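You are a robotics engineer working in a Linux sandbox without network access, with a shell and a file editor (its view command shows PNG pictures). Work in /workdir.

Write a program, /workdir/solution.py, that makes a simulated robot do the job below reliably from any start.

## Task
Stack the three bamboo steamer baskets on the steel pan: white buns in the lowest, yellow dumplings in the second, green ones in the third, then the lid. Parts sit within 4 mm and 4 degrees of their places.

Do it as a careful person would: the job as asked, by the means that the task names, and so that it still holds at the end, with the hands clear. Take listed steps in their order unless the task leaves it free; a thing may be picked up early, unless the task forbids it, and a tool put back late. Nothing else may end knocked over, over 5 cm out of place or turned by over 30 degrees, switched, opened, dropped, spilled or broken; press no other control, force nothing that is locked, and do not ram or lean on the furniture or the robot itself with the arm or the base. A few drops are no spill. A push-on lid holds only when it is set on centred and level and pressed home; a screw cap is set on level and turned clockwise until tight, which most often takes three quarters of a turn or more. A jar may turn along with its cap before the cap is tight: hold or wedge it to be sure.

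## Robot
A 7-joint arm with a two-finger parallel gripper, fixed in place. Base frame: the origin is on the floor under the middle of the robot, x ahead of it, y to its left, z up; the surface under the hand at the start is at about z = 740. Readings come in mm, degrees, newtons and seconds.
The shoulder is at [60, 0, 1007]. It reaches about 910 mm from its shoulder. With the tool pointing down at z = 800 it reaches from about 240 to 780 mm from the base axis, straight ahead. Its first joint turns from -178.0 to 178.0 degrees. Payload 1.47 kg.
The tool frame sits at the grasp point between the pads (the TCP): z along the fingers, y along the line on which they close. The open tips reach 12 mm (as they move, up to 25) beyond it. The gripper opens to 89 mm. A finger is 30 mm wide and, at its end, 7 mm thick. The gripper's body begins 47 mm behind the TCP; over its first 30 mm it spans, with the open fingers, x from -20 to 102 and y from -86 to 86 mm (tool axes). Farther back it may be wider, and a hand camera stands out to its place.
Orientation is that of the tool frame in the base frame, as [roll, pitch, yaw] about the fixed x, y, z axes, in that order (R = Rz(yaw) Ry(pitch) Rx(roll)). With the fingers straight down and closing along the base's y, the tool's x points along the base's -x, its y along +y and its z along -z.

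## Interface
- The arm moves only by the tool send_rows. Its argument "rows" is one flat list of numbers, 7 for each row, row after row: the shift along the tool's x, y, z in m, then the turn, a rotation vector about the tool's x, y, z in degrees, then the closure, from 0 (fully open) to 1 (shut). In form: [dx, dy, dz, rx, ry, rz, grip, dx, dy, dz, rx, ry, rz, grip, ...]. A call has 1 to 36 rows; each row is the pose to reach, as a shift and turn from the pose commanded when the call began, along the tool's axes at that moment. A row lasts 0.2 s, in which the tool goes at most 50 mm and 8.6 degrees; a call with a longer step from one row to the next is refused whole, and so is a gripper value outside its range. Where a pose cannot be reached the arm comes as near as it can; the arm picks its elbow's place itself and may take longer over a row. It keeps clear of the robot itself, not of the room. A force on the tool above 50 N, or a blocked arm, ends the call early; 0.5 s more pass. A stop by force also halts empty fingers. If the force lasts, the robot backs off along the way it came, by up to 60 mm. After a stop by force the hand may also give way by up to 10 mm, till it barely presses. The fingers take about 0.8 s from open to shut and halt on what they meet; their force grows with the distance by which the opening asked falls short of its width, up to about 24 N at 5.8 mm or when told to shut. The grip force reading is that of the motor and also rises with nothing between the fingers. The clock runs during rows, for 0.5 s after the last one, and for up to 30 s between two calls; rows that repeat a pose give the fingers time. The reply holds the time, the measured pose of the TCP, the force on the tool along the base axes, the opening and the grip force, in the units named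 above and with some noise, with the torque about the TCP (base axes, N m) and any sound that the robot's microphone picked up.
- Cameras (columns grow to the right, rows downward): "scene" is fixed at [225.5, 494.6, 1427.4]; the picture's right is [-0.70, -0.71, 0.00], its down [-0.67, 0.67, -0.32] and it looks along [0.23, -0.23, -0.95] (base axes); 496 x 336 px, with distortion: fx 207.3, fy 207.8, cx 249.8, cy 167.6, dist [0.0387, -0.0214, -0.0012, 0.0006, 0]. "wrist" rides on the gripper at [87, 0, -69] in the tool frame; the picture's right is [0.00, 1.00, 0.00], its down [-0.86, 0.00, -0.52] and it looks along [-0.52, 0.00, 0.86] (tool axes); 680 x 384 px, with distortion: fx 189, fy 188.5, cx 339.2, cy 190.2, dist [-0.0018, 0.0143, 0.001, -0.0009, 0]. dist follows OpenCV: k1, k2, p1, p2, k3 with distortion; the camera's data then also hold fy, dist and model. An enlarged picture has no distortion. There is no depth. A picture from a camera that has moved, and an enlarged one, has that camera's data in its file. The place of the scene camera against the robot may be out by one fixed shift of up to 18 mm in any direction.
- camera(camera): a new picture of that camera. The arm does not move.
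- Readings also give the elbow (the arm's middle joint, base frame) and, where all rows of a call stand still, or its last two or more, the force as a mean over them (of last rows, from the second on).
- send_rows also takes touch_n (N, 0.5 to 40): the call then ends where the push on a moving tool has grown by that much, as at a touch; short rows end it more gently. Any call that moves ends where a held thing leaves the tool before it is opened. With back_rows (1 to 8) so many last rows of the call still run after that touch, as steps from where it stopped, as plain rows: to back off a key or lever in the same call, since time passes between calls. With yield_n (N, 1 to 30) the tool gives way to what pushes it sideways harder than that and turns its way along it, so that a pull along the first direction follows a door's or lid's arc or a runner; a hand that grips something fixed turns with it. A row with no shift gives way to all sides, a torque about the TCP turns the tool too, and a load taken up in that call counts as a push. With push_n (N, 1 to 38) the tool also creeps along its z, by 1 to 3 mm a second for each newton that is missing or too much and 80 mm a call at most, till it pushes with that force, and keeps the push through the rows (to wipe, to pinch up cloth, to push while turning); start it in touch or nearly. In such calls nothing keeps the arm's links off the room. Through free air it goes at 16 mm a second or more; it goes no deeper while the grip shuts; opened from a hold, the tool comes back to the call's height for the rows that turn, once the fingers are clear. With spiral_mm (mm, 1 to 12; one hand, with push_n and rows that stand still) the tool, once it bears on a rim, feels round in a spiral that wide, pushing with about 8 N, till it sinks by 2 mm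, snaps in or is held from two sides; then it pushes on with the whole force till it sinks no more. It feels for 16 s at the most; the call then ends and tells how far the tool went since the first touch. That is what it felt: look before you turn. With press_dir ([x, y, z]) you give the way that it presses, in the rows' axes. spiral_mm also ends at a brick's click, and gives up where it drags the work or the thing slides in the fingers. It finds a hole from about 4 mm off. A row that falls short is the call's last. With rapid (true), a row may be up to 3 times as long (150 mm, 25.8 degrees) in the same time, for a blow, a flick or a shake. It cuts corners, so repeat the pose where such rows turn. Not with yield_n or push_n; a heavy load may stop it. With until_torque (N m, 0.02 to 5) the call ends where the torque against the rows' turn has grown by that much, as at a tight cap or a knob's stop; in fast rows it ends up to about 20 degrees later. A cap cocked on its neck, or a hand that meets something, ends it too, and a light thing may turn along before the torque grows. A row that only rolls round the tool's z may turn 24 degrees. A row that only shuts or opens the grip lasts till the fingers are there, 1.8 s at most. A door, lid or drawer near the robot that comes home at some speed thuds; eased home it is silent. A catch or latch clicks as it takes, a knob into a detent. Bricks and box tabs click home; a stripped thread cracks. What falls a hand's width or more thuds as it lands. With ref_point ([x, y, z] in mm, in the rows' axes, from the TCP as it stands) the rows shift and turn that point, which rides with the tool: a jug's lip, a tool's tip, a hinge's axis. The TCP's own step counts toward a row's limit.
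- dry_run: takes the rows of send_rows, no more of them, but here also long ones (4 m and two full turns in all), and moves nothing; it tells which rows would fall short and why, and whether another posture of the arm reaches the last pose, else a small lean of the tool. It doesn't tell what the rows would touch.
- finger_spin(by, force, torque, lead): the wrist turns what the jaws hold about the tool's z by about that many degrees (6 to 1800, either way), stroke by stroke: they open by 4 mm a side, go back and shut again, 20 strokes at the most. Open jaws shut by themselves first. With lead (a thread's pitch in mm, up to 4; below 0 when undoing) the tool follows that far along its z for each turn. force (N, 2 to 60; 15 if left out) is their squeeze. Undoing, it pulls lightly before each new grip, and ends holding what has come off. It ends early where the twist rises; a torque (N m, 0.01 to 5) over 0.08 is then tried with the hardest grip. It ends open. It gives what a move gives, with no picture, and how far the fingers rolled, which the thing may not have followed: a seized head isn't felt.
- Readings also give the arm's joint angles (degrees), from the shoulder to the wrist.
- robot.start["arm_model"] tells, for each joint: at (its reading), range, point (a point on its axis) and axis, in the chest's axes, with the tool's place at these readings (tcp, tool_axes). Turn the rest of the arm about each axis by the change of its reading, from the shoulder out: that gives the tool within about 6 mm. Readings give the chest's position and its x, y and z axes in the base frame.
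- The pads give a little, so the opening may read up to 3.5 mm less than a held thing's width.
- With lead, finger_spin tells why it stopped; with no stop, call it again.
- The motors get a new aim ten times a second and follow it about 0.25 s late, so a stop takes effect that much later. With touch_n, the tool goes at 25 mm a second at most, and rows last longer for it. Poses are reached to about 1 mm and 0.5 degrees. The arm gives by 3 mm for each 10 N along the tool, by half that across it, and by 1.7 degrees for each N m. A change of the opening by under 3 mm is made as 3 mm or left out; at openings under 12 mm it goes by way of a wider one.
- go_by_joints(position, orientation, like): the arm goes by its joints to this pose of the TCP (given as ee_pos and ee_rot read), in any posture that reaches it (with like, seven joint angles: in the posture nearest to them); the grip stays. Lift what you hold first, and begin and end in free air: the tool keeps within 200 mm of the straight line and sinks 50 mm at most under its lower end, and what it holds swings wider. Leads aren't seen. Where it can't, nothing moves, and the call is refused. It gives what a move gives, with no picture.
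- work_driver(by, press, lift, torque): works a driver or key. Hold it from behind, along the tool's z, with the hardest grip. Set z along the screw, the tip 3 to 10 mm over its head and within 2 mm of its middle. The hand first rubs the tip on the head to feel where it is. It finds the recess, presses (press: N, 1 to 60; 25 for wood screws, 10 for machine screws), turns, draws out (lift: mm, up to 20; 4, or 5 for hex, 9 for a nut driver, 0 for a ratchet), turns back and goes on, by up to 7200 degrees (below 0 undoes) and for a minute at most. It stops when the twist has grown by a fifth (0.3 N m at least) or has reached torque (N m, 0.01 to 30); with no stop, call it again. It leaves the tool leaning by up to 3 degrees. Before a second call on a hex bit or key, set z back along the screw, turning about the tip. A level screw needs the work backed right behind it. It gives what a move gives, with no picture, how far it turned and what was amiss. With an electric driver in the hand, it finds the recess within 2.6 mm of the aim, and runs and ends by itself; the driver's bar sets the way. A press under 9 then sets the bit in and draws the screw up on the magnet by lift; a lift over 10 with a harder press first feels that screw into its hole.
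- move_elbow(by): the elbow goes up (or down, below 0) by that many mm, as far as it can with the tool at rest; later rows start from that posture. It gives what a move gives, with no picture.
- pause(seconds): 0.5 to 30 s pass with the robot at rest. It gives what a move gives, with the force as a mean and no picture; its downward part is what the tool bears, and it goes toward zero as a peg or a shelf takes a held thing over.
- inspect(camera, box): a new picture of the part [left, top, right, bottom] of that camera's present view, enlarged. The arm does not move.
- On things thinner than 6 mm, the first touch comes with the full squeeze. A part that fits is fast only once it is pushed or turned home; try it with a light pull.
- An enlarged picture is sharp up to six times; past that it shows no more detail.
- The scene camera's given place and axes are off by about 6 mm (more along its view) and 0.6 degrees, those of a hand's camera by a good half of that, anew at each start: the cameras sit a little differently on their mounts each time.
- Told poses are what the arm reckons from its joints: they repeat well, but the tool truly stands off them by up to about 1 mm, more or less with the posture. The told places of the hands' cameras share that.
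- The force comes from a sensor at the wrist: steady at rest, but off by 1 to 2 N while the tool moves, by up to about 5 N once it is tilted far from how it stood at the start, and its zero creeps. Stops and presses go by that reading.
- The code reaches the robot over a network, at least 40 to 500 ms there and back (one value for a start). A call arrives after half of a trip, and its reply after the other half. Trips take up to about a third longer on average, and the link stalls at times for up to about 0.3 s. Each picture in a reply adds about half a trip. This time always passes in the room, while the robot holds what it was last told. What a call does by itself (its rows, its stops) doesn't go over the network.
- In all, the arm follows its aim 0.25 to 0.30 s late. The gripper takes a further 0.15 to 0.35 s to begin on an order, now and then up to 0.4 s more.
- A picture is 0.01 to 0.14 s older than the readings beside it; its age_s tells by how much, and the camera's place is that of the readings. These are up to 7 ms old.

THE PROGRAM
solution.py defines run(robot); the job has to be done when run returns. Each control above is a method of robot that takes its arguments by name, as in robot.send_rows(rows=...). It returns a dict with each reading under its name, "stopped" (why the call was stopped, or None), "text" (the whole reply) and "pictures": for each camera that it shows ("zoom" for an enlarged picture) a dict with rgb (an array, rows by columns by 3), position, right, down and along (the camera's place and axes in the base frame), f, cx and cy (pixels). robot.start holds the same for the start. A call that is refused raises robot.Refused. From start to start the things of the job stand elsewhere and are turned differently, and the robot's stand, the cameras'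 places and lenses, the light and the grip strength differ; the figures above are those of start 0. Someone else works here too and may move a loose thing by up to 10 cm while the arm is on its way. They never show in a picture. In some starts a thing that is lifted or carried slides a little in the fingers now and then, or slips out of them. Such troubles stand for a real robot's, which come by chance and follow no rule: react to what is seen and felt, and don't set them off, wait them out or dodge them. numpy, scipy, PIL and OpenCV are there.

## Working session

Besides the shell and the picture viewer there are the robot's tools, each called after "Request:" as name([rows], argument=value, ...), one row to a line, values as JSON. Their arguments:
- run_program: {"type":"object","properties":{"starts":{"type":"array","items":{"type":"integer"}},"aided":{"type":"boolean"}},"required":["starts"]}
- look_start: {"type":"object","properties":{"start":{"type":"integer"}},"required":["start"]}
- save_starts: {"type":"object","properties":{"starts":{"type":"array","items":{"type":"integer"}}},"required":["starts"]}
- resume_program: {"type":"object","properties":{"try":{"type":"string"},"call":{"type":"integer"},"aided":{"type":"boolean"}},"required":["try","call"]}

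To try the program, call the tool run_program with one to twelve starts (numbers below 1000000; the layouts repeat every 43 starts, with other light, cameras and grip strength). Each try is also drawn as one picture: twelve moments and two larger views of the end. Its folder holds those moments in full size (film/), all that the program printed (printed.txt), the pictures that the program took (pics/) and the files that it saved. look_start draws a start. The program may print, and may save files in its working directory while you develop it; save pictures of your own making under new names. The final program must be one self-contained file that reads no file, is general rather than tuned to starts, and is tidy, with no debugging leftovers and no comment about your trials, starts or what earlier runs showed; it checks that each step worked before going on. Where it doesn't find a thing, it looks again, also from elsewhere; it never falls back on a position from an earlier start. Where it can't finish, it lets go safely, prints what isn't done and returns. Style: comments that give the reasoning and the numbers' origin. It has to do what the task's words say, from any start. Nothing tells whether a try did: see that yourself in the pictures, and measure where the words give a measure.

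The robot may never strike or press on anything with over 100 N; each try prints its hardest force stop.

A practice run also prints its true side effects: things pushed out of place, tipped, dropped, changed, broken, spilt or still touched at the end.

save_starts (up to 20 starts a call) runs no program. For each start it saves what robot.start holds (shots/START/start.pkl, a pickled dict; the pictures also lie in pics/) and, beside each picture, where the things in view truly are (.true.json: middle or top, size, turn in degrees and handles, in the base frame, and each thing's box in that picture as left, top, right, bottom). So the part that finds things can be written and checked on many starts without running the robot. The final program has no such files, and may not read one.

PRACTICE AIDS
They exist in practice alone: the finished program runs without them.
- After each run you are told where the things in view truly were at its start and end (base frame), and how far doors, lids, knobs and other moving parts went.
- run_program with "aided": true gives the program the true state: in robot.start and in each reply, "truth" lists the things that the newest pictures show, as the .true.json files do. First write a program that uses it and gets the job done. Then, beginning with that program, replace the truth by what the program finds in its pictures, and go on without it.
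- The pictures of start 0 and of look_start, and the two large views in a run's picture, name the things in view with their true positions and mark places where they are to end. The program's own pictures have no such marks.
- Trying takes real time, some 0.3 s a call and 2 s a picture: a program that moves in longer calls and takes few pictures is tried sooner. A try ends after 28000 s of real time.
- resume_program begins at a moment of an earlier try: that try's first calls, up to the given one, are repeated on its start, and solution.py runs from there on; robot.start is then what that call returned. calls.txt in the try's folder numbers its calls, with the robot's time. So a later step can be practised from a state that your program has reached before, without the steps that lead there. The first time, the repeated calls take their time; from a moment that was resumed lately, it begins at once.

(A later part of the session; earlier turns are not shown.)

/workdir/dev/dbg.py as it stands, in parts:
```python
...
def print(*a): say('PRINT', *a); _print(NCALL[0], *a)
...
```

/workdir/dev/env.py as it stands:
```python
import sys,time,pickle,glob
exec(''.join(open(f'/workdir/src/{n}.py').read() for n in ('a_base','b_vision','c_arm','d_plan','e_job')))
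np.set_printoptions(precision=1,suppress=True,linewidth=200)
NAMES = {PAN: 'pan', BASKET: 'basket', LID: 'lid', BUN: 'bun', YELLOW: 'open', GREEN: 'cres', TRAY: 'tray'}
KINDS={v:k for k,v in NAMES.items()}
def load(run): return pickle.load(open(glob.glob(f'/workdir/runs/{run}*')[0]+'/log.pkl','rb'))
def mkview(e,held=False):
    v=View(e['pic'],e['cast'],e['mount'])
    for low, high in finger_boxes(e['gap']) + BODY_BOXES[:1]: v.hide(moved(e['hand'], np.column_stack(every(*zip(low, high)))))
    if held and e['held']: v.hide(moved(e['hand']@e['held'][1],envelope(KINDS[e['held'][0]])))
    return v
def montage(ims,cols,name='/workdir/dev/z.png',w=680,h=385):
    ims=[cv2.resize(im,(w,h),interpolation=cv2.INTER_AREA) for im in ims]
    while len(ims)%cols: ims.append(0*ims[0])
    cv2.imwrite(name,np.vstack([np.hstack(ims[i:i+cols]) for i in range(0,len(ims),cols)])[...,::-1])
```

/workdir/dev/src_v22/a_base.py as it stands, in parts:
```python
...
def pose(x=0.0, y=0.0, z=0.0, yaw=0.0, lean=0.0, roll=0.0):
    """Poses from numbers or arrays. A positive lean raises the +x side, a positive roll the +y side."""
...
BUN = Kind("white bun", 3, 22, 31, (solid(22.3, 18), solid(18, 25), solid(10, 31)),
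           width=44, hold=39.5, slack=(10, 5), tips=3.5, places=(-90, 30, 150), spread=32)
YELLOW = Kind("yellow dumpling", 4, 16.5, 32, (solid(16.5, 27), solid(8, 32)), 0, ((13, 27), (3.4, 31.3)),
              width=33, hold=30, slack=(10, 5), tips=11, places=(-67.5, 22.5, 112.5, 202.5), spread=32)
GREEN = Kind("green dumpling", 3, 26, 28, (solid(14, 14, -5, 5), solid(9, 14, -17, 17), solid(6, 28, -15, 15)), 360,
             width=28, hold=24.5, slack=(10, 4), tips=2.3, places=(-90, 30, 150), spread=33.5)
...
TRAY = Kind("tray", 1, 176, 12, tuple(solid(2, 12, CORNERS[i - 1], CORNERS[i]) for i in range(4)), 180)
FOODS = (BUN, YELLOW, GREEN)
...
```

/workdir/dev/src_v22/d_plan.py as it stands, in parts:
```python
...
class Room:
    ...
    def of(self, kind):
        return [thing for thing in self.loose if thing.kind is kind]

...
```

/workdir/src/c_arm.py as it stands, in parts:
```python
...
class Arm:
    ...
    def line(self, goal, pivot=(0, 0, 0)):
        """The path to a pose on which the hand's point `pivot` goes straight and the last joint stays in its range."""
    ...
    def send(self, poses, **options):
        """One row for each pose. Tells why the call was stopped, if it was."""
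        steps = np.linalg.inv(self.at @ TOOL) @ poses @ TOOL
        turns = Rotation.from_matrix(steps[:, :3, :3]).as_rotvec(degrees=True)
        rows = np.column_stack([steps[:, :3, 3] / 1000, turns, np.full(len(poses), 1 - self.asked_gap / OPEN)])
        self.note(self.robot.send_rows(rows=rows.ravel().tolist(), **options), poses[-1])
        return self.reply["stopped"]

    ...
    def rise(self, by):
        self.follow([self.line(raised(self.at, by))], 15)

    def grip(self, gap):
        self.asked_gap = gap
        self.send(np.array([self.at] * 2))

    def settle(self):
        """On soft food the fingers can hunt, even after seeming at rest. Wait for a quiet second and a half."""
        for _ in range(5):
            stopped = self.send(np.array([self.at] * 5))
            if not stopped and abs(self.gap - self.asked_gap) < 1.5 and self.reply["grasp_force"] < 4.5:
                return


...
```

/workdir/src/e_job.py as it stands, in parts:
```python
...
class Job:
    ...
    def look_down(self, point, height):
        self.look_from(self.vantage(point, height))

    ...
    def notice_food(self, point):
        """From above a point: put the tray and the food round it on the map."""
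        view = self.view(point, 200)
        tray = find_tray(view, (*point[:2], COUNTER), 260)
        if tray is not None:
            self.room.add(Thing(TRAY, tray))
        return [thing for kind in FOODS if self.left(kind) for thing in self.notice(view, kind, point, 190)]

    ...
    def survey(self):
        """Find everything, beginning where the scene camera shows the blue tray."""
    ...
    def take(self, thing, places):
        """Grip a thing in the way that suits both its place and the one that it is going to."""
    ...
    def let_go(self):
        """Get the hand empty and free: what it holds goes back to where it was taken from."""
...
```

```bash
cd /workdir && for s in 4 5 9; do echo start $s; awk '{printf "%s ", ($1!=p? "\n"$1": ":"") $2; p=$1}' runs/024_start$s/trace.txt; echo; done; for r in 025 026 027 028 029 030; do echo == $r; cut -c1-260 runs/${r}_start5/printed.txt | head -30; cut -c1-260 runs/${r}_start5/trace.txt 2>/dev/null | head -24; done
```

```text
start 4

24.5: 25.6/1.9 25.2/2.2 22.7/18.6 24.8/0.3 24.8/0.3 24.8/0.2 24.8/0.5 24.8/0.2 24.8/0.3 24.8/0.6 24.8/0.0 24.8/0.6 24.8/0.1 24.8/0.4 24.8/0.1 24.8/0.1 24.8/0.0 24.8/0.1 24.8/0.1 24.8/0.0 
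25.3: 24.8/1.8 !28.8/0.1 25.6/1.2 25.9/1.8 25.6/0.2 25.6/0.5 25.6/0.1 25.6/0.5 25.6/0.2 25.6/0.4 25.6/0.1 25.6/0.1 25.6/0.3 25.6/0.2 25.6/0.1 25.6/0.0 25.6/0.0 25.6/0.0 25.6/0.0 25.6/0.2 
26.0: 26.3/0.9 26.3/1.6 !25.6/0.1 25.6/0.0 25.6/0.0 25.6/0.0 25.6/0.1 25.6/0.1 25.6/0.0 25.6/0.1 25.6/0.0 25.6/0.2 25.6/0.1 25.6/0.1 25.6/0.1 25.6/0.1 25.6/0.0 25.6/0.0 25.6/0.0 25.6/0.2 
start 5

24.5: 25.5/1.3 25.2/1.1 25.5/1.5 25.2/1.4 25.5/1.7 25.2/2.1 25.5/1.5 25.2/1.7 25.2/1.9 !25.5/1.1 25.2/1.8 !25.5/1.6 25.2/2.0 25.2/1.8 25.5/1.2 25.2/2.2 25.5/1.5 25.2/1.8 25.5/1.2 25.2/1.9 
25.3: 25.5/1.3 26.1/1.1 26.1/1.0 25.5/1.3 26.1/1.2 25.5/2.0 26.1/1.1 25.5/1.7 26.1/0.9 25.5/1.3 26.1/0.8 25.5/1.6 26.1/0.9 25.5/1.3 26.1/1.3 25.5/1.5 26.1/1.2 25.5/1.3 26.1/0.9 25.5/0.9 
26.0: !26.1/0.1 26.1/0.1 26.1/0.1 26.1/0.1 26.1/0.0 26.1/0.0 26.1/0.1 26.1/0.1 26.1/0.0 26.1/0.1 26.1/0.1 26.1/0.1 26.1/0.1 26.1/0.1 26.1/0.0 26.1/0.1 26.1/0.0 26.1/0.0 26.1/0.1 26.1/0.0 
start 9

24.5: 25.2/1.8 24.8/1.8 25.2/1.9 24.8/1.9 24.0/3.1 24.5/3.1 24.5/2.4 25.2/2.0 24.5/3.2 24.8/2.5 25.2/1.5 24.5/2.6 24.8/2.1 24.5/3.5 24.5/3.2 24.8/2.5 24.5/2.3 25.2/2.3 24.5/2.6 25.2/1.7 
25.3: !35.2/0.0 25.7/0.0 25.7/0.1 25.7/0.0 25.7/0.1 25.7/0.1 25.7/0.0 25.2/0.0 25.2/0.1 25.2/0.1 25.2/0.0 25.2/0.1 25.2/0.0 25.2/0.1 25.2/0.1 25.2/0.1 25.2/0.1 25.2/0.1 25.2/0.0 25.2/0.0 
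26.0: !26.0/0.1 26.4/0.2 26.4/0.8 26.4/0.4 26.4/0.3 26.4/0.1 26.4/0.1 26.4/0.0 26.4/0.1 26.4/0.0 26.4/0.0 26.4/0.4 26.4/0.2 26.4/0.3 26.4/0.1 26.4/0.0 26.4/0.5 26.4/0.1 26.4/0.8 26.4/0.0 
== 025
dry ['stopped', 'text', 'every row is in reach', 'truth', 'pictures']
Traceback (most recent call last):
  File "solution.py", line 1331, in run
    line.append('%.2f:%s%.1f/%.1f'%(r['time_s']-t0,'!'*bool(r.get('stopped')),r['finger_gap'],r['grasp_force']))
                                    ~^^^^^^^^^^
KeyError: 'time_s'
== 026
dry ['stopped', 'text', 'every row is in reach', 'truth', 'pictures']
Traceback (most recent call last):
  File "solution.py", line 1331, in run
    line.append('%.2f:%s%.1f/%.1f'%(r['time_s']-t0,'!'*bool(r.get('stopped')),r['finger_gap'],r['grasp_force']))
                                    ~^^^^^^^^^^
KeyError: 'time_s'
== 027
['stopped', 'text', 'taken', 'truth', 'pictures']
taken
['stopped', 'text', 'time_s', 'ee_pos', 'ee_rot', 'force', 'mean force', 'wrist_torque', 'finger_gap', 'grasp_force', 'joint angles', 'elbow', 'chest position', 'chest axes', 'truth', 'pictures']
time_s: 1.2
ee_pos: [-14.9, 416.1, 998.7]
ee_rot: [180.0, 0.0, -179.9]
force: [0.1, 0.1, 0.0]
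mean force: [-0.01, 0.0, 0.01]
wrist_torque: [-0.02, 0.02, 0.0]
finger_gap: 88.7
grasp_force: 0.0
joint angles: [99.4, -10.0, 0.8, 122.4, 0.1, 67.6, -80.0]
elbow: [59.0, 1.1, 1304.9]
chest position: [-0.1, 0.3, 1006.8]
chest axes: [[1.0, 0.0, 0.0], [0.0, 1.0, 0.0], [0.0, 0.0, 1.0]]
2.1
3.0
== 028
== 029
== 030
shift 0 turn 0: last 1.4s 29.9/0.0 | first of two 1.6s 29.9/0.0 | still then move 1.6s 29.9/0.1
shift 3 turn 0: last 1.4s 29.9/0.1 | first of two 1.5s 29.9/0.0 | still then move 1.7s 29.9/0.1
shift 5 turn 0: last 1.3s 29.9/0.1 | first of two 1.5s 29.9/0.1 | still then move 1.6s 29.9/0.0
shift 6 turn 0: last 1.3s 29.9/0.1 | first of two 1.5s 29.9/0.2 | still then move 1.4s 29.9/0.0
shift 10 turn 0: last 1.3s 29.9/0.0 | first of two 1.6s 29.9/0.0 | still then move 1.6s 29.9/0.0
shift 20 turn 0: last 1.4s 29.9/0.1 | first of two 1.6s 29.9/0.0 | still then move 1.6s 29.9/0.1
shift 0 turn 1: last 1.4s 29.9/0.1 | first of two 1.0s 29.9/0.2 | still then move 1.4s 29.9/0.0
shift 0 turn 2: last 1.4s 29.9/0.1 | first of two 1.0s 29.9/0.0 | still then move 1.6s 29.9/0.1
shift 0 turn 4: last 1.3s 29.9/0.1 | first of two 1.5s 29.9/0.1 | still then move 1.6s 29.9/0.1
change 0.5: 1.4s 40.0/0.1 -> 0.8s 40.0/0.1 1.2s 40.0/0.0 || 1.4s 40.0/0.0 -> 0.8s 40.0/0.0 1.2s 40.0/0.0
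change 1: 1.2s 40.0/0.2 -> 0.8s 40.0/0.1 1.2s 40.0/0.1 || 1.6s 40.0/0.1 -> 0.8s 40.0/0.0 1.2s 40.0/0.1
change 1.4: 1.2s 40.0/0.2 -> 0.8s 40.0/0.0 1.2s 40.0/0.0 || 1.4s 40.0/0.1 -> 0.8s 40.0/0.0 1.2s 40.0/0.1
change 1.7: 1.4s 40.0/0.0 -> 1.6s 42.9/0.0 1.3s 42.9/0.0 || 1.5s 40.0/0.2 -> 0.8s 40.0/0.0 1.2s 40.0/0.0
change 2: 1.4s 40.0/0.1 -> 1.3s 42.9/0.0 1.2s 42.9/0.1 || 1.4s 40.0/0.0 -> 1.4s 36.8/0.1 1.2s 36.8/0.1
change 2.5: 1.2s 40.0/0.0 -> 1.3s 42.9/0.1 1.2s 42.9/0.0 || 1.4s 40.0/0.1 -> 1.4s 36.8/0.1 1.2s 36.8/0.1
change 3.1: 1.4s 40.0/0.1 -> 1.3s 42.9/0.0 1.2s 42.9/0.0 || 1.2s 40.0/0.1 -> 1.4s 36.8/0.1 1.2s 36.8/0.0
repeat 25: 24.9/0.1 24.9/0.1 24.9/0.1 24.9/0.0 24.9/0.0 24.9/0.0 24.9/0.1 24.9/0.1 24.9/0.0 24.9/0.0 24.9/0.2 24.9/0.0 24.9/0.1 24.9/0.0
knob 28: 1.2s 28.4/0.2 0.8s 28.4/0.1 0.8s 28.4/0.0 | 1.2s 28.4/0.1 0.8s 28.4/0.1 0.8s 28.4/0.1 | S3 1.7s 29.3/0.1 0.8s 29.3/0.1 0.8s 29.3/0.1
knob 27.5: 1.2s 27.3/0.0 0.9s 27.3/0.0 0.7s 27.3/0.0 | 1.3s 27.3/0.0 0.9s 27.3/0.0 0.8s 27.3/0.1 | S3 1.4s 28.4/0.0 0.8s 28.4/0.1 0.8s 28.4/0.0
knob 27: 1.2s 27.3/0.1 0.8s 27.3/0.1 0.8s 27.3/0.1 | 1.2s 27.3/0.0 0.8s 27.3/0.1 0.8s 27.3/0.1 | S3 1.2s 28.4/0.1 0.8s 28.4/0.1 0.8s 28.4/0.0
knob 26.6: 1.2s 26.4/0.0 0.8s 26.4/0.0 0.8s 26.4/0.0 | 1.2s 26.4/0.1 0.8s 26.4/0.1 0.8s 26.4/0.2 | S3 1.2s 27.3/0.0 0.8s 27.3/0.1 0.8s 27.3/0.0
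knob 26.3: 1.4s 26.4/0.0 0.7s 26.4/0.0 0.9s 26.4/0.1 | 1.4s 26.4/0.0 0.8s 26.4/0.1 0.8s 26.4/0.1 | S3 1.7s 27.3/0.0 0.8s 27.3/0.1 0.8s 27.3/0.0
knob 26: 1.2s 26.4/0.1 0.8s 26.4/0.0 0.8s 26.4/0.0 | 1.2s 26.4/0.0 0.8s 26.4/0.2 0.8s 26.4/0.0 | S3 1.8s 27.5/0.1 0.8s 27.5/0.1 0.8s 27.5/0.0
knob 25.7: 1.2s 25.5/0.7 0.8s 25.5/0.5 0.8s 25.5/0.1 | 1.2s 25.5/0.0 0.8s 25.5/0.1 0.8s 25.5/0.1 | S3 1.2s 26.4/0.0 0.8s 26.4/0.1 0.8s 26.4/0.1
```

```bash
cd /workdir && cat dev/e11.py; cat dev/t13.py; ls runs/028_start5 runs/029_start5 | head -30; cut -c1-200 runs/030_start5/trace.txt | tail -22
```

```text
def run(robot):
    import pickle
    job=Job(robot); arm=job.arm; out=[]
    job.room.widen(np.array([200,520,740]) + 200 * unit(np.arange(0, 360, 30)))
    job.look_down(np.array([190,510,740.]),320); T=robot.camera(camera='wrist')['truth']
    K={'cres':GREEN,'open':YELLOW,'bun':BUN}
    things=[Thing(k,pose(*t['centre'][:2],744,t['yaw'] if k is GREEN else 0)) for t in T for n,k in K.items() if n in t['name']]
    job.room.loose=things+[Thing(TRAY,pose(190,516,740,-43))]
    for kind,plans in ((GREEN,((26,)*4,(24.5,)*8)),(BUN,((39.5,)*4,(41.5,)*4)),(YELLOW,((31,)*4,(30,)*4))):
      for thing,holds in zip([t for t in things if t.kind is kind],plans):
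        hands=thing.at@pose(z=kind.tips+1+tip_length(holds[0]),yaw=np.array([0,180]) if kind is GREEN else np.arange(0,360,15))
        wide=kind.width+16; hand=hands[job.room.awkwardness(hands,wide,without=thing).argmin()]; arm.asked_gap=wide
        job.travel(raised(hand,45))
        for hold in holds:
            arm.follow([arm.line(raised(hand,3))],8); pics=[robot.camera(camera='wrist')['pictures']['wrist']]; g0=arm.gap
            t0=arm.reply['time_s']; arm.asked_gap=hold; arm.send(np.array([hand])); r0=arm.reply
            for i in range(22): pics.append(robot.camera(camera='wrist')['pictures']['wrist'])
            r1=robot.pause(seconds=.5); arm.note(r1); pics.append(robot.camera(camera='wrist')['pictures']['wrist'])
            out.append(dict(kind=kind.name,hold=hold,g0=g0,t0=t0,r0={k:r0[k] for k in ('time_s','finger_gap','grasp_force','stopped')},r1={k:r1[k] for k in ('time_s','finger_gap','grasp_force','stopped')},pics=[(p['age_s'],p['rgb']) for p in pics]))
            arm.grip(wide)
        arm.rise(50)
    pickle.dump(out,open('log.pkl','wb'))
exec(open('dev/env.py').read())
L=load(sys.argv[1])
g=lambda im: cv2.resize(cv2.cvtColor(im,cv2.COLOR_RGB2GRAY).astype(np.float32),None,fx=4,fy=4,interpolation=cv2.INTER_CUBIC)
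ref=g(L[0]['pics'][-1][1]); 
def tpl(x,y): return ref[4*(y-11):4*(y+11),4*(x-11):4*(x+11)]
X=eval(sys.argv[2]) if len(sys.argv)>2 else ((288,278),(407,278))
TL,TR=tpl(*X[0]),tpl(*X[1])
def sep(im):
    a=g(im); o=[]
    for T,(x0,x1) in ((TL,(180,335)),(TR,(350,510))):
        m=cv2.matchTemplate(a[4*255:4*325,4*x0:4*x1],T,cv2.TM_CCOEFF_NORMED); o.append(cv2.minMaxLoc(m)[3][0]/4+x0)
    return o[1]-o[0]
S=[[sep(p) for _,p in e['pics']] for e in L]
c=np.polyfit([s[0] for s in S]+[s[-1] for s in S],[e['g0'] for e in L]+[e['r1']['finger_gap'] for e in L],2)
for e,s in zip(L,S): print(e['kind'][:5],e.get('how',''),e['hold'],'t %.1f'%(e['r0']['time_s']-e['t0']),'!'*bool(e['r0']['stopped']),'%.1f/%.1f |'%(e['r0']['finger_gap'],e['r0']['grasp_force']),' '.join('%.1f'%v for v in np.polyval(c,s[1:])),'| %.1f/%.1f'%(e['r1']['finger_gap'],e['r1']['grasp_force']))
runs/028_start5:
calls.txt
film
film.png
log.pkl
pics
printed.txt
solution.py

runs/029_start5:
calls.txt
film
film.png
log.pkl
pics
printed.txt
solution.py
shift 0 turn 4: last 1.3s 29.9/0.1 | first of two 1.5s 29.9/0.1 | still then move 1.6s 29.9/0.1
change 0.5: 1.4s 40.0/0.1 -> 0.8s 40.0/0.1 1.2s 40.0/0.0 || 1.4s 40.0/0.0 -> 0.8s 40.0/0.0 1.2s 40.0/0.0
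change 1: 1.2s 40.0/0.2 -> 0.8s 40.0/0.1 1.2s 40.0/0.1 || 1.6s 40.0/0.1 -> 0.8s 40.0/0.0 1.2s 40.0/0.1
change 1.4: 1.2s 40.0/0.2 -> 0.8s 40.0/0.0 1.2s 40.0/0.0 || 1.4s 40.0/0.1 -> 0.8s 40.0/0.0 1.2s 40.0/0.1
change 1.7: 1.4s 40.0/0.0 -> 1.6s 42.9/0.0 1.3s 42.9/0.0 || 1.5s 40.0/0.2 -> 0.8s 40.0/0.0 1.2s 40.0/0.0
change 2: 1.4s 40.0/0.1 -> 1.3s 42.9/0.0 1.2s 42.9/0.1 || 1.4s 40.0/0.0 -> 1.4s 36.8/0.1 1.2s 36.8/0.1
change 2.5: 1.2s 40.0/0.0 -> 1.3s 42.9/0.1 1.2s 42.9/0.0 || 1.4s 40.0/0.1 -> 1.4s 36.8/0.1 1.2s 36.8/0.1
change 3.1: 1.4s 40.0/0.1 -> 1.3s 42.9/0.0 1.2s 42.9/0.0 || 1.2s 40.0/0.1 -> 1.4s 36.8/0.1 1.2s 36.8/0.0
repeat 25: 24.9/0.1 24.9/0.1 24.9/0.1 24.9/0.0 24.9/0.0 24.9/0.0 24.9/0.1 24.9/0.1 24.9/0.0 24.9/0.0 24.9/0.2 24.9/0.0 24.9/0.1 24.9/0.0
knob 28: 1.2s 28.4/0.2 0.8s 28.4/0.1 0.8s 28.4/0.0 | 1.2s 28.4/0.1 0.8s 28.4/0.1 0.8s 28.4/0.1 | S3 1.7s 29.3/0.1 0.8s 29.3/0.1 0.8s 29.3/0.1
knob 27.5: 1.2s 27.3/0.0 0.9s 27.3/0.0 0.7s 27.3/0.0 | 1.3s 27.3/0.0 0.9s 27.3/0.0 0.8s 27.3/0.1 | S3 1.4s 28.4/0.0 0.8s 28.4/0.1 0.8s 28.4/0.0
knob 27: 1.2s 27.3/0.1 0.8s 27.3/0.1 0.8s 27.3/0.1 | 1.2s 27.3/0.0 0.8s 27.3/0.1 0.8s 27.3/0.1 | S3 1.2s 28.4/0.1 0.8s 28.4/0.1 0.8s 28.4/0.0
knob 26.6: 1.2s 26.4/0.0 0.8s 26.4/0.0 0.8s 26.4/0.0 | 1.2s 26.4/0.1 0.8s 26.4/0.1 0.8s 26.4/0.2 | S3 1.2s 27.3/0.0 0.8s 27.3/0.1 0.8s 27.3/0.0
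knob 26.3: 1.4s 26.4/0.0 0.7s 26.4/0.0 0.9s 26.4/0.1 | 1.4s 26.4/0.0 0.8s 26.4/0.1 0.8s 26.4/0.1 | S3 1.7s 27.3/0.0 0.8s 27.3/0.1 0.8s 27.3/0.0
knob 26: 1.2s 26.4/0.1 0.8s 26.4/0.0 0.8s 26.4/0.0 | 1.2s 26.4/0.0 0.8s 26.4/0.2 0.8s 26.4/0.0 | S3 1.8s 27.5/0.1 0.8s 27.5/0.1 0.8s 27.5/0.0
knob 25.7: 1.2s 25.5/0.7 0.8s 25.5/0.5 0.8s 25.5/0.1 | 1.2s 25.5/0.0 0.8s 25.5/0.1 0.8s 25.5/0.1 | S3 1.2s 26.4/0.0 0.8s 26.4/0.1 0.8s 26.4/0.1
knob 25.4: 1.2s 25.5/0.1 0.8s 25.5/0.2 0.8s 25.5/0.0 | 1.2s 25.5/0.0 0.8s 25.5/0.1 0.8s 25.5/0.0 | S3 1.2s 26.4/0.0 0.9s 26.4/0.1 0.7s 26.4/0.0
knob 25: 1.1s 25.5/2.1 0.9s 25.5/1.6 0.8s 25.5/1.7 | 1.4s 25.5/0.1 0.8s 25.5/0.3 0.8s 25.5/0.1 | S3 1.4s 25.5/0.1 0.8s 25.5/0.1 0.8s 25.5/0.4
knob 24.5: 1.4s 25.5/2.1 0.8s 25.5/2.5 0.8s 25.5/2.3 | 1.2s 25.5/2.1 0.8s 25.5/2.1 0.8s 25.5/2.0 | S3 1.4s 25.5/1.0 0.8s 25.5/0.2 0.8s 25.5/0.7
knob 24: 1.6s 25.5/18.0 0.8s 25.5/17.4 0.8s 25.5/17.6 | 1.6s 25.5/18.3 0.8s 25.5/17.8 0.8s 25.5/18.0 | S3 1.2s 25.5/0.4 0.8s 25.5/0.3 0.8s 25.5/0.0
knob 23: 1.2s 25.5/18.6 0.8s 25.5/18.3 0.8s 25.5/18.3 | 1.6s 25.5/18.2 0.8s 25.5/18.8 0.8s 25.5/18.3 | S3 2.0s 25.5/24.6 0.8s 25.5/24.3 0.8s 25.5/24.9
knob 21: 1.6s 25.5/19.4 0.8s 25.5/18.7 0.8s 25.5/18.9 | 1.8s 25.5/18.8 0.8s 25.5/18.1 0.9s 25.5/18.6 | S3 1.7s 25.5/18.2 0.8s 25.5/18.6 0.8s 25.5/18.7
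```

```bash
cd /workdir && python3 dev/t13.py 029_start5; grep -n "S3" -B6 runs/030_start5/solution.py | tail -20
```

```text
green  26 t 1.5  26.4/5.2 | 26.4 25.3 25.7 25.9 23.9 24.7 33.9 35.3 35.3 35.2 29.5 27.0 26.8 26.7 26.7 26.7 26.7 26.7 26.7 26.7 26.7 26.7 26.7 | 26.4/0.8
green  26 t 1.4  22.9/14.5 | 22.2 21.3 20.9 21.0 28.3 28.6 26.6 26.7 26.7 26.7 26.7 26.7 26.7 26.7 26.7 26.7 26.7 26.7 26.7 26.7 26.7 26.7 26.7 | 26.4/0.4
green  26 t 1.5  26.7/0.4 | 26.8 26.8 26.8 26.8 26.8 26.8 26.8 26.8 26.8 26.8 26.8 26.8 26.8 26.8 26.8 26.8 26.8 26.8 26.8 26.8 26.8 26.8 26.8 | 26.7/0.4
green  26 t 1.5  26.1/0.1 | 26.1 26.1 26.1 26.1 26.1 26.1 26.1 26.1 26.1 26.1 26.1 26.1 26.1 26.1 26.0 26.1 26.1 26.1 26.1 26.1 26.1 26.1 26.1 | 26.1/0.9
green  24.5 t 1.5  25.5/1.6 | 25.5 25.5 24.7 23.8 23.6 24.7 25.0 25.1 25.3 25.3 25.3 25.3 25.3 25.3 25.3 25.3 25.3 25.3 25.3 25.3 25.3 25.3 25.3 | 25.5/1.3
green  24.5 t 1.4  25.2/2.3 | 25.1 25.0 25.1 24.9 25.0 25.0 25.1 25.1 25.1 25.1 25.1 25.1 25.1 25.1 25.1 25.1 25.1 25.1 25.1 25.1 25.1 25.1 25.1 | 25.2/1.4
green  24.5 t 1.4  25.5/1.4 | 25.6 25.5 24.7 24.6 24.9 25.1 25.1 26.7 34.1 27.8 26.3 26.0 25.8 25.6 25.5 25.3 24.7 24.9 25.1 24.6 22.6 21.2 25.2 | 25.2/1.0
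green  24.5 t 1.5  24.4/1.3 | 24.6 24.5 24.5 24.5 24.5 24.5 24.5 24.5 24.6 24.5 24.6 24.6 24.5 24.5 24.5 24.6 24.6 24.6 24.5 24.5 24.5 24.5 24.5 | 24.9/0.4
green  24.5 t 1.5  24.9/1.3 | 24.9 24.9 24.9 24.9 24.9 24.9 24.9 24.9 24.9 24.9 24.9 24.9 24.9 24.9 24.9 24.9 24.9 24.9 24.9 24.9 24.9 24.9 24.9 | 24.9/0.8
green  24.5 t 1.5  23.5/5.1 | 23.2 24.5 24.5 28.4 34.2 34.1 34.1 34.1 33.0 25.8 25.3 24.9 24.7 24.7 24.6 24.5 24.5 24.5 24.5 24.5 24.5 24.5 24.5 | 24.4/1.4
green  24.5 t 1.5  24.9/1.4 | 24.9 24.9 24.9 24.9 24.9 24.9 24.9 24.9 24.9 24.9 24.9 24.9 24.9 24.9 24.9 24.9 24.9 24.9 24.9 24.9 24.9 24.9 24.9 | 24.9/0.8
green  24.5 t 1.4  22.3/17.4 | 21.6 20.2 19.7 24.0 28.2 25.1 25.1 25.1 25.1 25.3 25.3 25.3 25.3 25.3 25.3 25.3 25.3 25.3 25.3 25.3 25.3 25.3 25.3 | 25.2/0.0
white  39.5 t 1.4  40.3/2.5 | 40.1 40.0 40.0 40.0 40.0 39.9 39.9 40.0 39.9 39.9 39.9 39.9 39.9 39.9 39.9 39.9 39.9 39.9 39.9 39.9 39.9 39.9 39.9 | 40.0/1.4
white  39.5 t 1.4  40.9/1.6 | 40.4 40.3 40.3 40.3 40.2 39.9 38.9 39.6 39.9 40.0 40.0 40.0 40.0 40.0 40.0 40.0 40.0 40.0 40.0 40.0 40.0 40.0 40.0 | 40.3/1.0
white  39.5 t 1.7  40.9/1.0 | 40.4 40.4 40.0 40.0 40.0 40.0 40.1 39.2 37.4 35.5 34.5 34.1 38.9 48.5 44.9 39.8 39.7 39.9 39.9 39.9 39.9 39.9 40.0 | 40.0/0.4
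white  39.5 t 1.4  39.7/6.2 | 38.9 38.3 38.1 40.0 49.1 49.1 49.1 49.1 48.4 41.2 41.0 40.8 40.6 40.1 39.3 37.9 36.0 34.5 37.0 46.9 49.1 44.7 39.8 | 40.0/0.4
white  41.5 t 1.4  42.3/0.8 | 42.1 42.1 42.1 41.7 41.1 40.4 41.1 40.9 42.6 50.8 51.1 51.2 51.2 48.4 43.1 42.9 42.5 42.2 42.2 42.1 42.1 42.1 42.1 | 42.0/1.0
white  41.5 t 1.4  37.7/12.0 | 36.8 42.0 50.6 50.8 50.8 50.7 50.8 50.8 50.6 43.3 42.6 42.2 42.1 41.9 41.7 41.8 41.7 41.6 41.5 41.5 41.5 41.6 41.5 | 41.5/0.9
white  41.5 t 1.7  42.0/1.5 | 42.1 42.0 41.9 41.9 41.9 41.9 41.9 41.9 41.9 41.9 41.9 41.9 41.9 41.9 41.9 41.9 41.9 41.9 41.9 41.9 41.9 41.9 41.9 | 42.0/0.5
white  41.5 t 1.5  41.5/6.0 | 41.0 40.4 41.5 41.6 41.7 41.7 41.8 41.8 41.7 41.7 41.7 41.8 41.8 41.8 41.8 41.8 41.8 41.8 41.8 41.9 41.8 41.9 41.8 | 42.0/1.1
yello  31 t 1.5  31.3/0.6 | 31.3 31.2 31.3 31.3 31.3 31.3 31.3 31.3 31.3 31.3 31.3 31.3 31.3 31.3 31.3 31.3 31.3 31.3 31.3 31.3 31.3 31.3 31.3 | 31.3/0.9
yello  31 t 1.4  31.6/1.2 | 31.6 31.6 31.6 31.6 31.6 31.6 31.6 31.6 31.6 31.6 31.6 31.6 31.6 31.6 31.6 31.6 31.6 31.7 31.6 31.6 31.6 31.6 31.6 | 31.3/1.0
yello  31 t 1.4  31.9/0.5 | 31.9 32.0 32.0 32.0 32.0 32.0 32.0 32.0 32.0 32.0 32.0 32.0 32.0 32.0 32.0 32.0 32.0 32.0 32.0 32.0 32.0 32.0 32.0 | 31.9/0.6
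yello  31 t 1.5  31.3/1.1 | 31.4 31.4 31.4 31.4 31.4 31.4 31.4 31.4 31.4 31.4 31.4 31.4 31.4 31.4 31.4 31.4 31.4 31.4 31.4 31.4 31.4 31.4 31.4 | 31.3/1.2
yello  30 t 1.5  30.7/1.0 | 30.8 30.8 30.8 30.8 30.8 30.6 30.0 30.0 30.2 30.2 30.3 30.4 30.4 30.4 30.4 30.4 30.4 30.4 30.4 30.4 30.4 30.4 30.4 | 30.4/1.8
yello  30 t 1.7  30.7/1.1 | 30.8 30.8 30.8 30.8 30.7 30.6 30.6 30.6 30.5 29.8 27.8 26.5 25.7 30.4 39.7 39.7 32.9 30.6 30.8 30.8 31.0 31.0 30.8 | 30.7/0.5
yello  30 t 1.4  29.9/1.4 | 30.2 30.2 30.2 30.2 30.2 30.2 30.2 30.2 30.2 30.2 30.2 30.2 30.2 30.2 30.2 30.2 30.2 30.2 30.2 30.2 30.2 30.2 30.2 | 29.9/1.3
yello  30 t 1.5  30.4/0.3 | 30.5 30.4 30.5 30.4 30.5 30.4 30.5 30.4 30.5 30.5 30.4 30.5 30.5 30.4 30.4 30.5 30.5 30.5 30.5 30.5 30.5 30.5 30.5 | 30.4/1.1
1327-    job.look_down(np.array([260,290,740.]),320); t=[t for t in robot.camera(camera='wrist')['truth'] if 'lid' in t['name']][0]
1328-    hand=pose(*t['centre'][:2],740+33+24.8,55); arm.asked_gap=45; job.travel(raised(hand,40)); arm.follow([arm.line(hand)],10); R((0,0,0)); R((0,0,40))
1329-    for h in (28,27.5,27,26.6,26.3,26,25.7,25.4,25,24.5,24,23,21):
1330-        line=[]
1331-        for i in range(2):
1332-            R((0,0,40)); line+=[R((0,0,h)),R((0,0,h)),R((0,0,h)),'|']
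1333:        R((0,0,40)); R((-10,0,40)); line+=['S3',R((10,0,h),(10,0,h+1.2)),R((0,0,h+1.2)),R((0,0,h+1.2))]
```

```bash
cd /workdir && cat > dev/e14.py <<'EOF'

def run(robot):
    job=Job(robot); arm=job.arm; out=[]; rng=np.random.default_rng(int(abs(robot.start['ee_pos'][0])*10))
    np.set_printoptions(precision=1, suppress=True, linewidth=200)
    job.survey(); job.putting_costs=lambda k,p,w,t=None:(None,np.zeros((1,len(w))))
    job.look_down(job.room.of(TRAY)[0].at[:3,3],320); job.notice_food(job.room.of(TRAY)[0].at[:3,3])
    class Stop(Exception): pass
    def stop(g): raise Stop()
    for kind in FOODS:
        things=list(job.room.of(kind)); rng.shuffle(things)
        for thing,cond in zip(things,CONDS[kind]):
            hold=cond[0]; object.__setattr__(kind,'hold',hold); job.tried=[]; arm.grip=stop
            try: job.take(thing,kind.places)
            except Again as e: out.append(f'{kind.name} {e}'); job.let_go(); continue
            except Stop: pass
            del arm.grip
            base=arm.at; line=[]; n=0; wide=kind.width+cond[1]
            for k in range(CYCLES):
                arm.asked_gap=wide
                arm.send(np.array([arm.at,base@pose(y=rng.uniform(-.7,.7)*(k>0)),]))
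                arm.send(np.array([arm.at]*2)); t0=arm.reply['time_s']
                close(arm,*cond); a=(arm.reply['stopped'],arm.gap,arm.reply['grasp_force']); t=arm.reply['time_s']-t0
                arm.send(np.array([arm.at]*7)); b=(arm.reply['stopped'],arm.gap,arm.reply['grasp_force'])
                odd=any(s or abs(g-hold)>2 or f>7 for s,g,f in (a,b))
                line.append(('*%.1fs '%t)*bool(odd)+'>'.join('%s%.1f/%.1f'%('!'*bool(s),g,f) for s,g,f in (a,b)))
                if odd: arm.settle(); n+=1
                if n>=1+(kind is BUN): break
            out.append(f'{kind.name} {cond} events {n} of {k+1}: '+' '.join(line))
            arm.grip(wide); arm.rise(45)
    print('\n'.join(l.split(':')[0] for l in out)); open('trace.txt','w').write('\n'.join(out)+'\n')
def close(arm,hold,slack,how=0):
    arm.grip(hold)
CONDS={GREEN:((24.4,9),(23.4,9),(22.4,9)),YELLOW:((31.4,9),(29.4,9),(28.4,9),(27.4,9)),BUN:((38.4,9),(37.4,9),(36.4,9))}; CYCLES=12
EOF
cat src/a_base.py src/b_vision.py src/c_arm.py src/d_plan.py src/e_job.py dev/e14.py > solution.py
```

```text
(no output)
```

Request:
run_program(starts=[4,5,9], aided=true)

```text
start 4: the program ran to its end; ended at 890 s after 411 calls; force stops 0; side effects: ds mai1 broken; picture: runs/034_start4/film.png
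truly, at the start (base frame, mm): steel steamer pan middle [454.0, 489.0, 767.0], turned -7.0 degrees; bamboo basket middle [442.0, 237.0, 768.0], turned -41.0 degrees; pork bun middle [294.0, 728.0, 759.0], turned -63.0 degrees; pork bun middle [368.0, 629.0, 759.0], turned -51.0 degrees; pork bun middle [296.0, 653.0, 759.0], turned -39.0 degrees; bamboo basket middle [596.0, 357.0, 768.0], turned -23.0 degrees; open dumpling middle [229.0, 681.0, 760.0], turned -63.0 degrees; open dumpling middle [303.0, 581.0, 760.0], turned -51.0 degrees; open dumpling middle [176.0, 643.0, 760.0], turned -39.0 degrees; open dumpling middle [237.0, 609.0, 760.0], turned -27.0 degrees; bamboo basket middle [689.0, 177.0, 768.0], turned 64.0 degrees; crescent dumpling middle [238.0, 541.0, 758.0], turned -63.0 degrees; crescent dumpling middle [132.0, 587.0, 758.0], turned -51.0 degrees; crescent dumpling middle [180.0, 516.0, 758.0], turned -39.0 degrees; woven steamer lid middle [310.0, 367.0, 766.0], turned 139.0 degrees; blue dim sum tray middle [246.0, 616.0, 746.0], turned -53.0 degrees
truly, at the end (base frame, mm): steel steamer pan middle [454.0, 489.0, 767.0], turned -7.0 degrees; bamboo basket middle [442.0, 237.0, 768.0], turned -41.0 degrees; pork bun middle [294.0, 730.0, 759.0], turned -65.0 degrees; pork bun middle [368.0, 628.0, 759.0], turned -55.0 degrees; pork bun middle [298.0, 654.0, 759.0], turned -41.0 degrees; bamboo basket middle [596.0, 357.0, 768.0], turned -23.0 degrees; open dumpling middle [231.0, 680.0, 760.0], turned -59.0 degrees; open dumpling middle [306.0, 582.0, 760.0], turned -50.0 degrees; open dumpling middle [178.0, 643.0, 760.0], turned -43.0 degrees; open dumpling middle [238.0, 609.0, 760.0], turned -28.0 degrees; bamboo basket middle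 [689.0, 177.0, 768.0], turned 64.0 degrees; crescent dumpling middle [239.0, 542.0, 758.0], turned -63.0 degrees; crescent dumpling middle [133.0, 587.0, 758.0], turned -49.0 degrees; crescent dumpling middle [181.0, 516.0, 758.0], turned -38.0 degrees; woven steamer lid middle [310.0, 367.0, 766.0], turned 139.0 degrees; blue dim sum tray middle [247.0, 616.0, 746.0], turned -53.0 degrees
white bun (38.4, 9) events 2 of 6
white bun (37.4, 9) events 1 of 12
white bun (36.4, 9) events 2 of 6
yellow dumpling (31.4, 9) events 0 of 12
yellow dumpling (29.4, 9) events 1 of 1
yellow dumpling (28.4, 9) events 1 of 2
yellow dumpling (27.4, 9) events 0 of 12
green dumpling (24.4, 9) events 1 of 2
green dumpling (23.4, 9) events 1 of 7
green dumpling (22.4, 9) events 1 of 12

start 5: the program ran to its end; ended at 745 s after 442 calls; force stops 0; side effects: ds bun0 broken; ds mai1 broken; picture: runs/034_start5/film.png
truly, at the start (base frame, mm): steel steamer pan middle [419.0, 383.0, 767.0], turned -7.0 degrees; bamboo basket middle [422.0, 139.0, 768.0], turned -45.0 degrees; pork bun middle [216.0, 635.0, 759.0], turned -53.0 degrees; pork bun middle [307.0, 551.0, 759.0], turned -41.0 degrees; pork bun middle [232.0, 562.0, 759.0], turned -29.0 degrees; bamboo basket middle [556.0, 252.0, 768.0], turned -20.0 degrees; open dumpling middle [162.0, 576.0, 760.0], turned -53.0 degrees; open dumpling middle [253.0, 492.0, 760.0], turned -41.0 degrees; open dumpling middle [116.0, 530.0, 760.0], turned -29.0 degrees; open dumpling middle [182.0, 507.0, 760.0], turned -17.0 degrees; bamboo basket middle [625.0, 29.0, 768.0], turned 135.0 degrees; crescent dumpling middle [196.0, 441.0, 758.0], turned -53.0 degrees; crescent dumpling middle [83.0, 466.0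, 758.0], turned -41.0 degrees; crescent dumpling middle [143.0, 405.0, 758.0], turned -29.0 degrees; woven steamer lid middle [259.0, 292.0, 766.0], turned 136.0 degrees; red gift box right inner wall middle [-11.0, 626.0, 741.0], turned to 0.0 degrees (shut 90.0, open 0.0)
truly, at the end (base frame, mm): steel steamer pan middle [419.0, 383.0, 767.0], turned -7.0 degrees; bamboo basket middle [422.0, 139.0, 768.0], turned -45.0 degrees; pork bun middle [214.0, 634.0, 759.0], turned -54.0 degrees; pork bun middle [309.0, 549.0, 759.0], turned -37.0 degrees; pork bun middle [230.0, 560.0, 759.0], turned -30.0 degrees; bamboo basket middle [556.0, 252.0, 768.0], turned -20.0 degrees; open dumpling middle [161.0, 576.0, 760.0], turned -52.0 degrees; open dumpling middle [251.0, 490.0, 760.0], turned -46.0 degrees; open dumpling middle [116.0, 529.0, 760.0], turned -30.0 degrees; open dumpling middle [182.0, 507.0, 760.0], turned -19.0 degrees; bamboo basket middle [625.0, 29.0, 768.0], turned 135.0 degrees; crescent dumpling middle [196.0, 440.0, 758.0], turned -50.0 degrees; crescent dumpling middle [82.0, 465.0, 758.0], turned -39.0 degrees; crescent dumpling middle [144.0, 404.0, 758.0], turned -26.0 degrees; woven steamer lid middle [259.0, 292.0, 766.0], turned 136.0 degrees; blue dim sum tray middle [190.0, 515.0, 746.0], turned -43.0 degrees
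truly, parts that move: red gift box right inner wall turns from 90 (shut) to 0 (open) degrees: 0 at the start, 0 to 0 on the way, 0 at the end
white bun (38.4, 9) events 2 of 4
white bun (37.4, 9) events 0 of 12
white bun (36.4, 9) events 1 of 12
yellow dumpling (31.4, 9) events 1 of 2
yellow dumpling (29.4, 9) events 1 of 4
yellow dumpling (28.4, 9) events 0 of 12
yellow dumpling (27.4, 9) events 1 of 12
green dumpling (24.4, 9) events 1 of 3
green dumpling (23.4, 9) events 0 of 12
green dumpling (22.4, 9) events 0 of 12

start 9: the program ran to its end; ended at 499 s after 251 calls; force stops 0; side effects: ds bun0 broken; ds bun2 broken; ds mai1 broken; ds mai3 broken; ds jiao0 broken; ds jiao2 broken; picture: runs/034_start9/film.png
truly, at the start (base frame, mm): steel steamer pan middle [419.0, 454.0, 767.0], turned -7.0 degrees; bamboo basket middle [425.0, 188.0, 768.0], turned -47.0 degrees; pork bun middle [243.0, 661.0, 759.0], turned -70.0 degrees; pork bun middle [305.0, 553.0, 759.0], turned -58.0 degrees; pork bun middle [237.0, 585.0, 759.0], turned -46.0 degrees; bamboo basket middle [563.0, 312.0, 768.0], turned -10.0 degrees; open dumpling middle [174.0, 621.0, 760.0], turned -70.0 degrees; open dumpling middle [236.0, 513.0, 760.0], turned -58.0 degrees; open dumpling middle [116.0, 590.0, 760.0], turned -46.0 degrees; open dumpling middle [173.0, 549.0, 760.0], turned -34.0 degrees; bamboo basket middle [644.0, 112.0, 768.0], turned 51.0 degrees; crescent dumpling middle [166.0, 481.0, 758.0], turned -70.0 degrees; crescent dumpling middle [66.0, 539.0, 758.0], turned -58.0 degrees; crescent dumpling middle [105.0, 463.0, 758.0], turned -46.0 degrees; woven steamer lid middle [289.0, 324.0, 766.0], turned 142.0 degrees; dim sum leaflet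 middle [598.0, 632.0, 873.0], turned -47.0 degrees
truly, at the end (base frame, mm): steel steamer pan middle [419.0, 454.0, 767.0], turned -7.0 degrees; bamboo basket middle [425.0, 188.0, 768.0], turned -47.0 degrees; pork bun middle [242.0, 661.0, 759.0], turned -70.0 degrees; pork bun middle [304.0, 552.0, 759.0], turned -60.0 degrees; pork bun middle [236.0, 587.0, 759.0], turned -46.0 degrees; bamboo basket middle [563.0, 312.0, 768.0], turned -10.0 degrees; open dumpling middle [174.0, 621.0, 760.0], turned -72.0 degrees; open dumpling middle [235.0, 514.0, 760.0], turned -58.0 degrees; open dumpling middle [116.0, 590.0, 760.0], turned -46.0 degrees; open dumpling middle [172.0, 549.0, 760.0], turned -32.0 degrees; bamboo basket middle [644.0, 112.0, 768.0], turned 51.0 degrees; crescent dumpling middle [166.0, 480.0, 758.0], turned -69.0 degrees; crescent dumpling middle [65.0, 538.0, 758.0], turned -55.0 degrees; crescent dumpling middle [105.0, 463.0, 758.0], turned -46.0 degrees; woven steamer lid middle [289.0, 324.0, 766.0], turned 142.0 degrees; blue dim sum tray middle [183.0, 555.0, 746.0], turned -60.0 degrees
white bun (38.4, 9) events 2 of 4
white bun (37.4, 9) events 2 of 6
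white bun (36.4, 9) events 2 of 5
yellow dumpling (31.4, 9) events 1 of 5
yellow dumpling (29.4, 9) events 1 of 2
yellow dumpling (28.4, 9) events 1 of 1
yellow dumpling (27.4, 9) events 1 of 3
green dumpling (24.4, 9) events 1 of 4
green dumpling (23.4, 9) events 1 of 1
green dumpling (22.4, 9) events 1 of 4
```

```bash
cd /workdir; cut -c1-330 runs/034_start*/trace.txt | sort -s -k1,3
```

```text
green dumpling (22.4, 9) events 1 of 12: 24.1/3.3>24.1/3.9 24.1/3.5>24.1/3.2 24.1/2.9>24.1/3.4 24.1/3.2>24.1/3.0 24.1/3.3>24.1/3.1 23.8/3.9>23.8/4.0 24.1/3.8>24.1/3.4 24.1/2.6>24.1/3.4 24.1/3.3>24.1/3.1 24.1/3.0>24.1/3.1 24.1/2.9>24.1/2.7 *3.3s !22.0/0.1>23.0/2.4
green dumpling (22.4, 9) events 0 of 12: 24.1/3.2>24.1/3.7 24.1/3.1>24.1/3.2 24.1/3.4>24.1/3.2 23.5/3.6>23.5/3.6 24.1/3.2>24.1/2.8 24.1/3.3>24.1/3.9 24.1/2.7>24.4/2.8 22.3/0.2>23.5/3.3 23.5/2.8>23.5/2.6 24.1/2.7>24.1/2.3 24.1/2.5>24.1/2.5 24.1/2.4>24.1/2.2
green dumpling (22.4, 9) events 1 of 4: 21.9/5.9>21.9/5.9 23.6/2.8>23.6/2.5 23.6/2.8>23.6/2.8 *2.1s !25.2/0.0>22.8/0.1
green dumpling (23.4, 9) events 1 of 7: 24.5/3.1>24.5/2.8 24.5/2.2>24.5/2.9 24.5/2.4>24.5/2.8 24.5/2.1>24.5/2.5 24.5/2.9>24.5/2.6 24.5/2.6>24.5/2.5 *2.5s !26.3/7.3>24.5/2.6
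green dumpling (23.4, 9) events 0 of 12: 24.9/2.2>24.4/2.0 24.4/2.2>24.9/2.6 24.4/2.6>24.4/2.4 24.4/2.6>24.4/2.7 24.4/2.8>24.4/2.5 24.4/2.6>24.4/2.7 24.4/2.0>24.4/2.4 24.4/2.6>24.4/2.9 24.4/3.0>24.4/2.8 24.4/1.7>24.4/3.0 24.4/2.5>24.4/2.3 24.4/2.3>24.4/2.1
green dumpling (23.4, 9) events 1 of 1: *2.2s !23.6/0.0>23.6/0.2
green dumpling (24.4, 9) events 1 of 2: 25.2/2.3>25.2/1.9 *2.6s !28.4/0.1>25.6/1.7
green dumpling (24.4, 9) events 1 of 3: 25.2/1.6>25.2/1.3 25.2/1.8>25.2/1.8 *2.4s !26.4/3.6>!22.9/17.0
green dumpling (24.4, 9) events 1 of 4: 25.2/2.1>25.2/1.9 24.5/2.3>24.5/2.9 25.2/1.6>25.2/1.7 *2.0s !34.3/0.0>24.8/2.3
white bun (36.4, 9) events 2 of 6: 38.2/3.2>38.2/3.2 38.2/3.4>38.2/4.0 *2.1s 38.5/2.7>38.5/3.3 38.2/3.6>38.2/4.2 38.2/3.2>38.2/3.5 *1.9s 38.5/3.0>38.5/3.5
white bun (36.4, 9) events 1 of 12: 38.0/3.8>38.0/4.1 38.3/3.0>38.3/3.6 38.0/4.0>38.0/3.8 38.3/3.7>38.3/3.0 38.3/2.9>38.0/3.7 38.3/3.8>38.3/3.4 *2.2s 36.8/7.8>!38.9/5.2 38.3/3.2>38.3/3.2 38.0/4.0>38.0/3.9 38.0/3.1>38.0/3.4 38.3/3.2>38.3/3.1 38.0/3.7>38.0/3.2
white bun (36.4, 9) events 2 of 5: 36.4/5.6>36.4/5.3 36.0/5.9>36.4/6.2 *1.5s 36.0/19.0>!37.2/1.4 36.4/1.9>36.4/2.3 *2.4s !38.1/0.4>37.6/1.2
white bun (37.4, 9) events 1 of 12: *3.8s !42.8/2.1>!40.7/7.2 38.9/3.0>38.9/2.7 38.9/2.5>38.9/2.8 38.9/3.1>38.9/2.4 38.9/2.6>38.9/2.6 38.9/3.0>38.9/2.7 38.9/3.0>38.9/3.1 38.9/2.7>38.9/1.8 38.9/2.8>38.9/2.9 38.9/3.4>38.9/3.2 38.9/2.9>38.9/2.2 38.9/2.8>38.9/2.4
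white bun (37.4, 9) events 0 of 12: 38.9/2.2>38.9/2.4 38.9/2.1>38.3/1.8 38.3/2.6>38.3/2.5 38.3/2.8>38.3/2.0 38.0/2.4>38.0/2.6 38.3/3.4>38.3/1.7 38.3/2.3>38.3/2.0 38.3/2.8>38.3/2.5 38.0/2.3>38.0/1.9 38.3/2.7>38.3/2.5 38.3/2.9>38.3/2.6 38.3/2.4>38.3/1.9
white bun (37.4, 9) events 2 of 6: 38.4/3.2>38.4/2.2 38.4/2.5>38.4/2.2 38.1/2.1>38.1/2.3 *2.5s !38.1/0.9>38.4/1.1 37.6/1.5>37.6/1.3 *2.2s !38.1/1.1>38.1/0.7
white bun (38.4, 9) events 2 of 6: 39.2/2.2>39.2/2.1 39.6/1.8>39.6/1.3 39.2/2.4>39.2/2.5 *2.9s 39.6/5.1>!42.1/1.0 39.2/1.8>39.2/1.5 *2.9s !38.5/0.6>39.2/0.7
white bun (38.4, 9) events 2 of 4: 39.1/2.0>39.1/2.2 *2.2s 36.8/18.4>!38.3/0.6 38.9/0.5>38.9/0.1 *2.4s 48.1/0.5>38.3/0.5
white bun (38.4, 9) events 2 of 4: 39.3/2.2>39.3/2.3 *2.4s !39.6/0.1>38.4/0.4 38.8/0.7>38.8/0.5 *2.4s !38.4/1.0>38.4/0.7
yellow dumpling (27.4, 9) events 0 of 12: 28.4/3.3>28.4/3.1 28.4/2.3>28.4/3.1 28.4/2.4>28.4/2.7 28.4/2.5>28.4/1.9 28.4/2.6>28.4/2.8 28.4/2.2>28.4/2.8 28.4/2.6>28.4/2.6 28.4/2.5>28.4/2.7 28.4/2.7>28.4/2.8 28.4/2.8>28.4/3.0 28.4/3.0>28.4/3.3 28.4/2.5>28.4/2.7
yellow dumpling (27.4, 9) events 1 of 12: 28.4/3.2>28.4/3.0 28.7/3.0>28.7/3.0 28.7/3.2>28.7/2.6 28.7/2.5>28.7/2.6 28.4/3.7>28.4/2.9 28.7/3.1>28.7/3.0 28.7/2.7>28.7/3.0 28.7/3.0>28.7/2.6 28.7/2.5>28.7/2.8 28.7/1.9>28.7/2.9 29.3/2.6>28.7/2.8 *2.2s 28.4/3.1>!28.1/0.1
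yellow dumpling (27.4, 9) events 1 of 3: 26.9/5.5>26.9/6.8 28.4/3.0>28.7/3.0 *2.5s !28.1/0.8>28.1/0.4
yellow dumpling (28.4, 9) events 1 of 2: 29.2/1.4>29.2/2.2 *2.4s 28.4/11.7>!28.8/0.0
yellow dumpling (28.4, 9) events 0 of 12: 29.6/1.7>29.6/2.4 29.6/1.5>29.6/1.9 29.6/2.1>29.6/2.4 29.3/1.8>29.6/2.4 29.3/2.0>29.3/2.5 29.3/2.4>29.3/2.7 29.3/2.6>29.3/2.5 29.3/2.3>29.3/2.6 29.3/1.9>29.3/2.5 29.3/2.4>29.3/2.2 29.3/2.2>29.3/2.7 29.3/2.1>29.3/1.9
yellow dumpling (28.4, 9) events 1 of 1: *2.3s !28.7/0.1>28.7/0.5
yellow dumpling (29.4, 9) events 1 of 1: *3.0s 37.4/0.1>!29.9/0.8
yellow dumpling (29.4, 9) events 1 of 4: 29.9/1.6>29.9/2.0 30.4/1.9>30.4/1.4 29.9/1.9>29.9/1.7 *2.5s !30.7/3.1>29.9/0.9
yellow dumpling (29.4, 9) events 1 of 2: 29.6/1.8>29.6/1.6 *2.5s !36.7/1.4>29.6/0.5
yellow dumpling (31.4, 9) events 0 of 12: 32.4/0.4>32.4/0.6 31.7/1.2>31.7/0.5 32.0/0.7>32.0/0.5 32.4/0.7>32.4/0.9 31.7/1.1>31.7/1.1 32.0/0.9>32.0/1.0 32.0/1.1>32.0/1.0 31.7/1.0>31.7/0.7 31.7/0.4>31.7/1.0 32.0/0.3>32.0/0.5 31.7/0.6>31.7/0.6 31.7/0.9>31.7/0.5
yellow dumpling (31.4, 9) events 1 of 2: 31.6/0.8>31.6/1.5 *1.8s !36.5/2.0>31.9/0.5
yellow dumpling (31.4, 9) events 1 of 5: 31.6/0.6>31.6/0.7 30.4/1.2>30.4/1.8 31.3/1.2>31.6/0.5 31.6/0.8>31.6/1.1 *2.2s !31.3/0.0>31.3/0.1
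```

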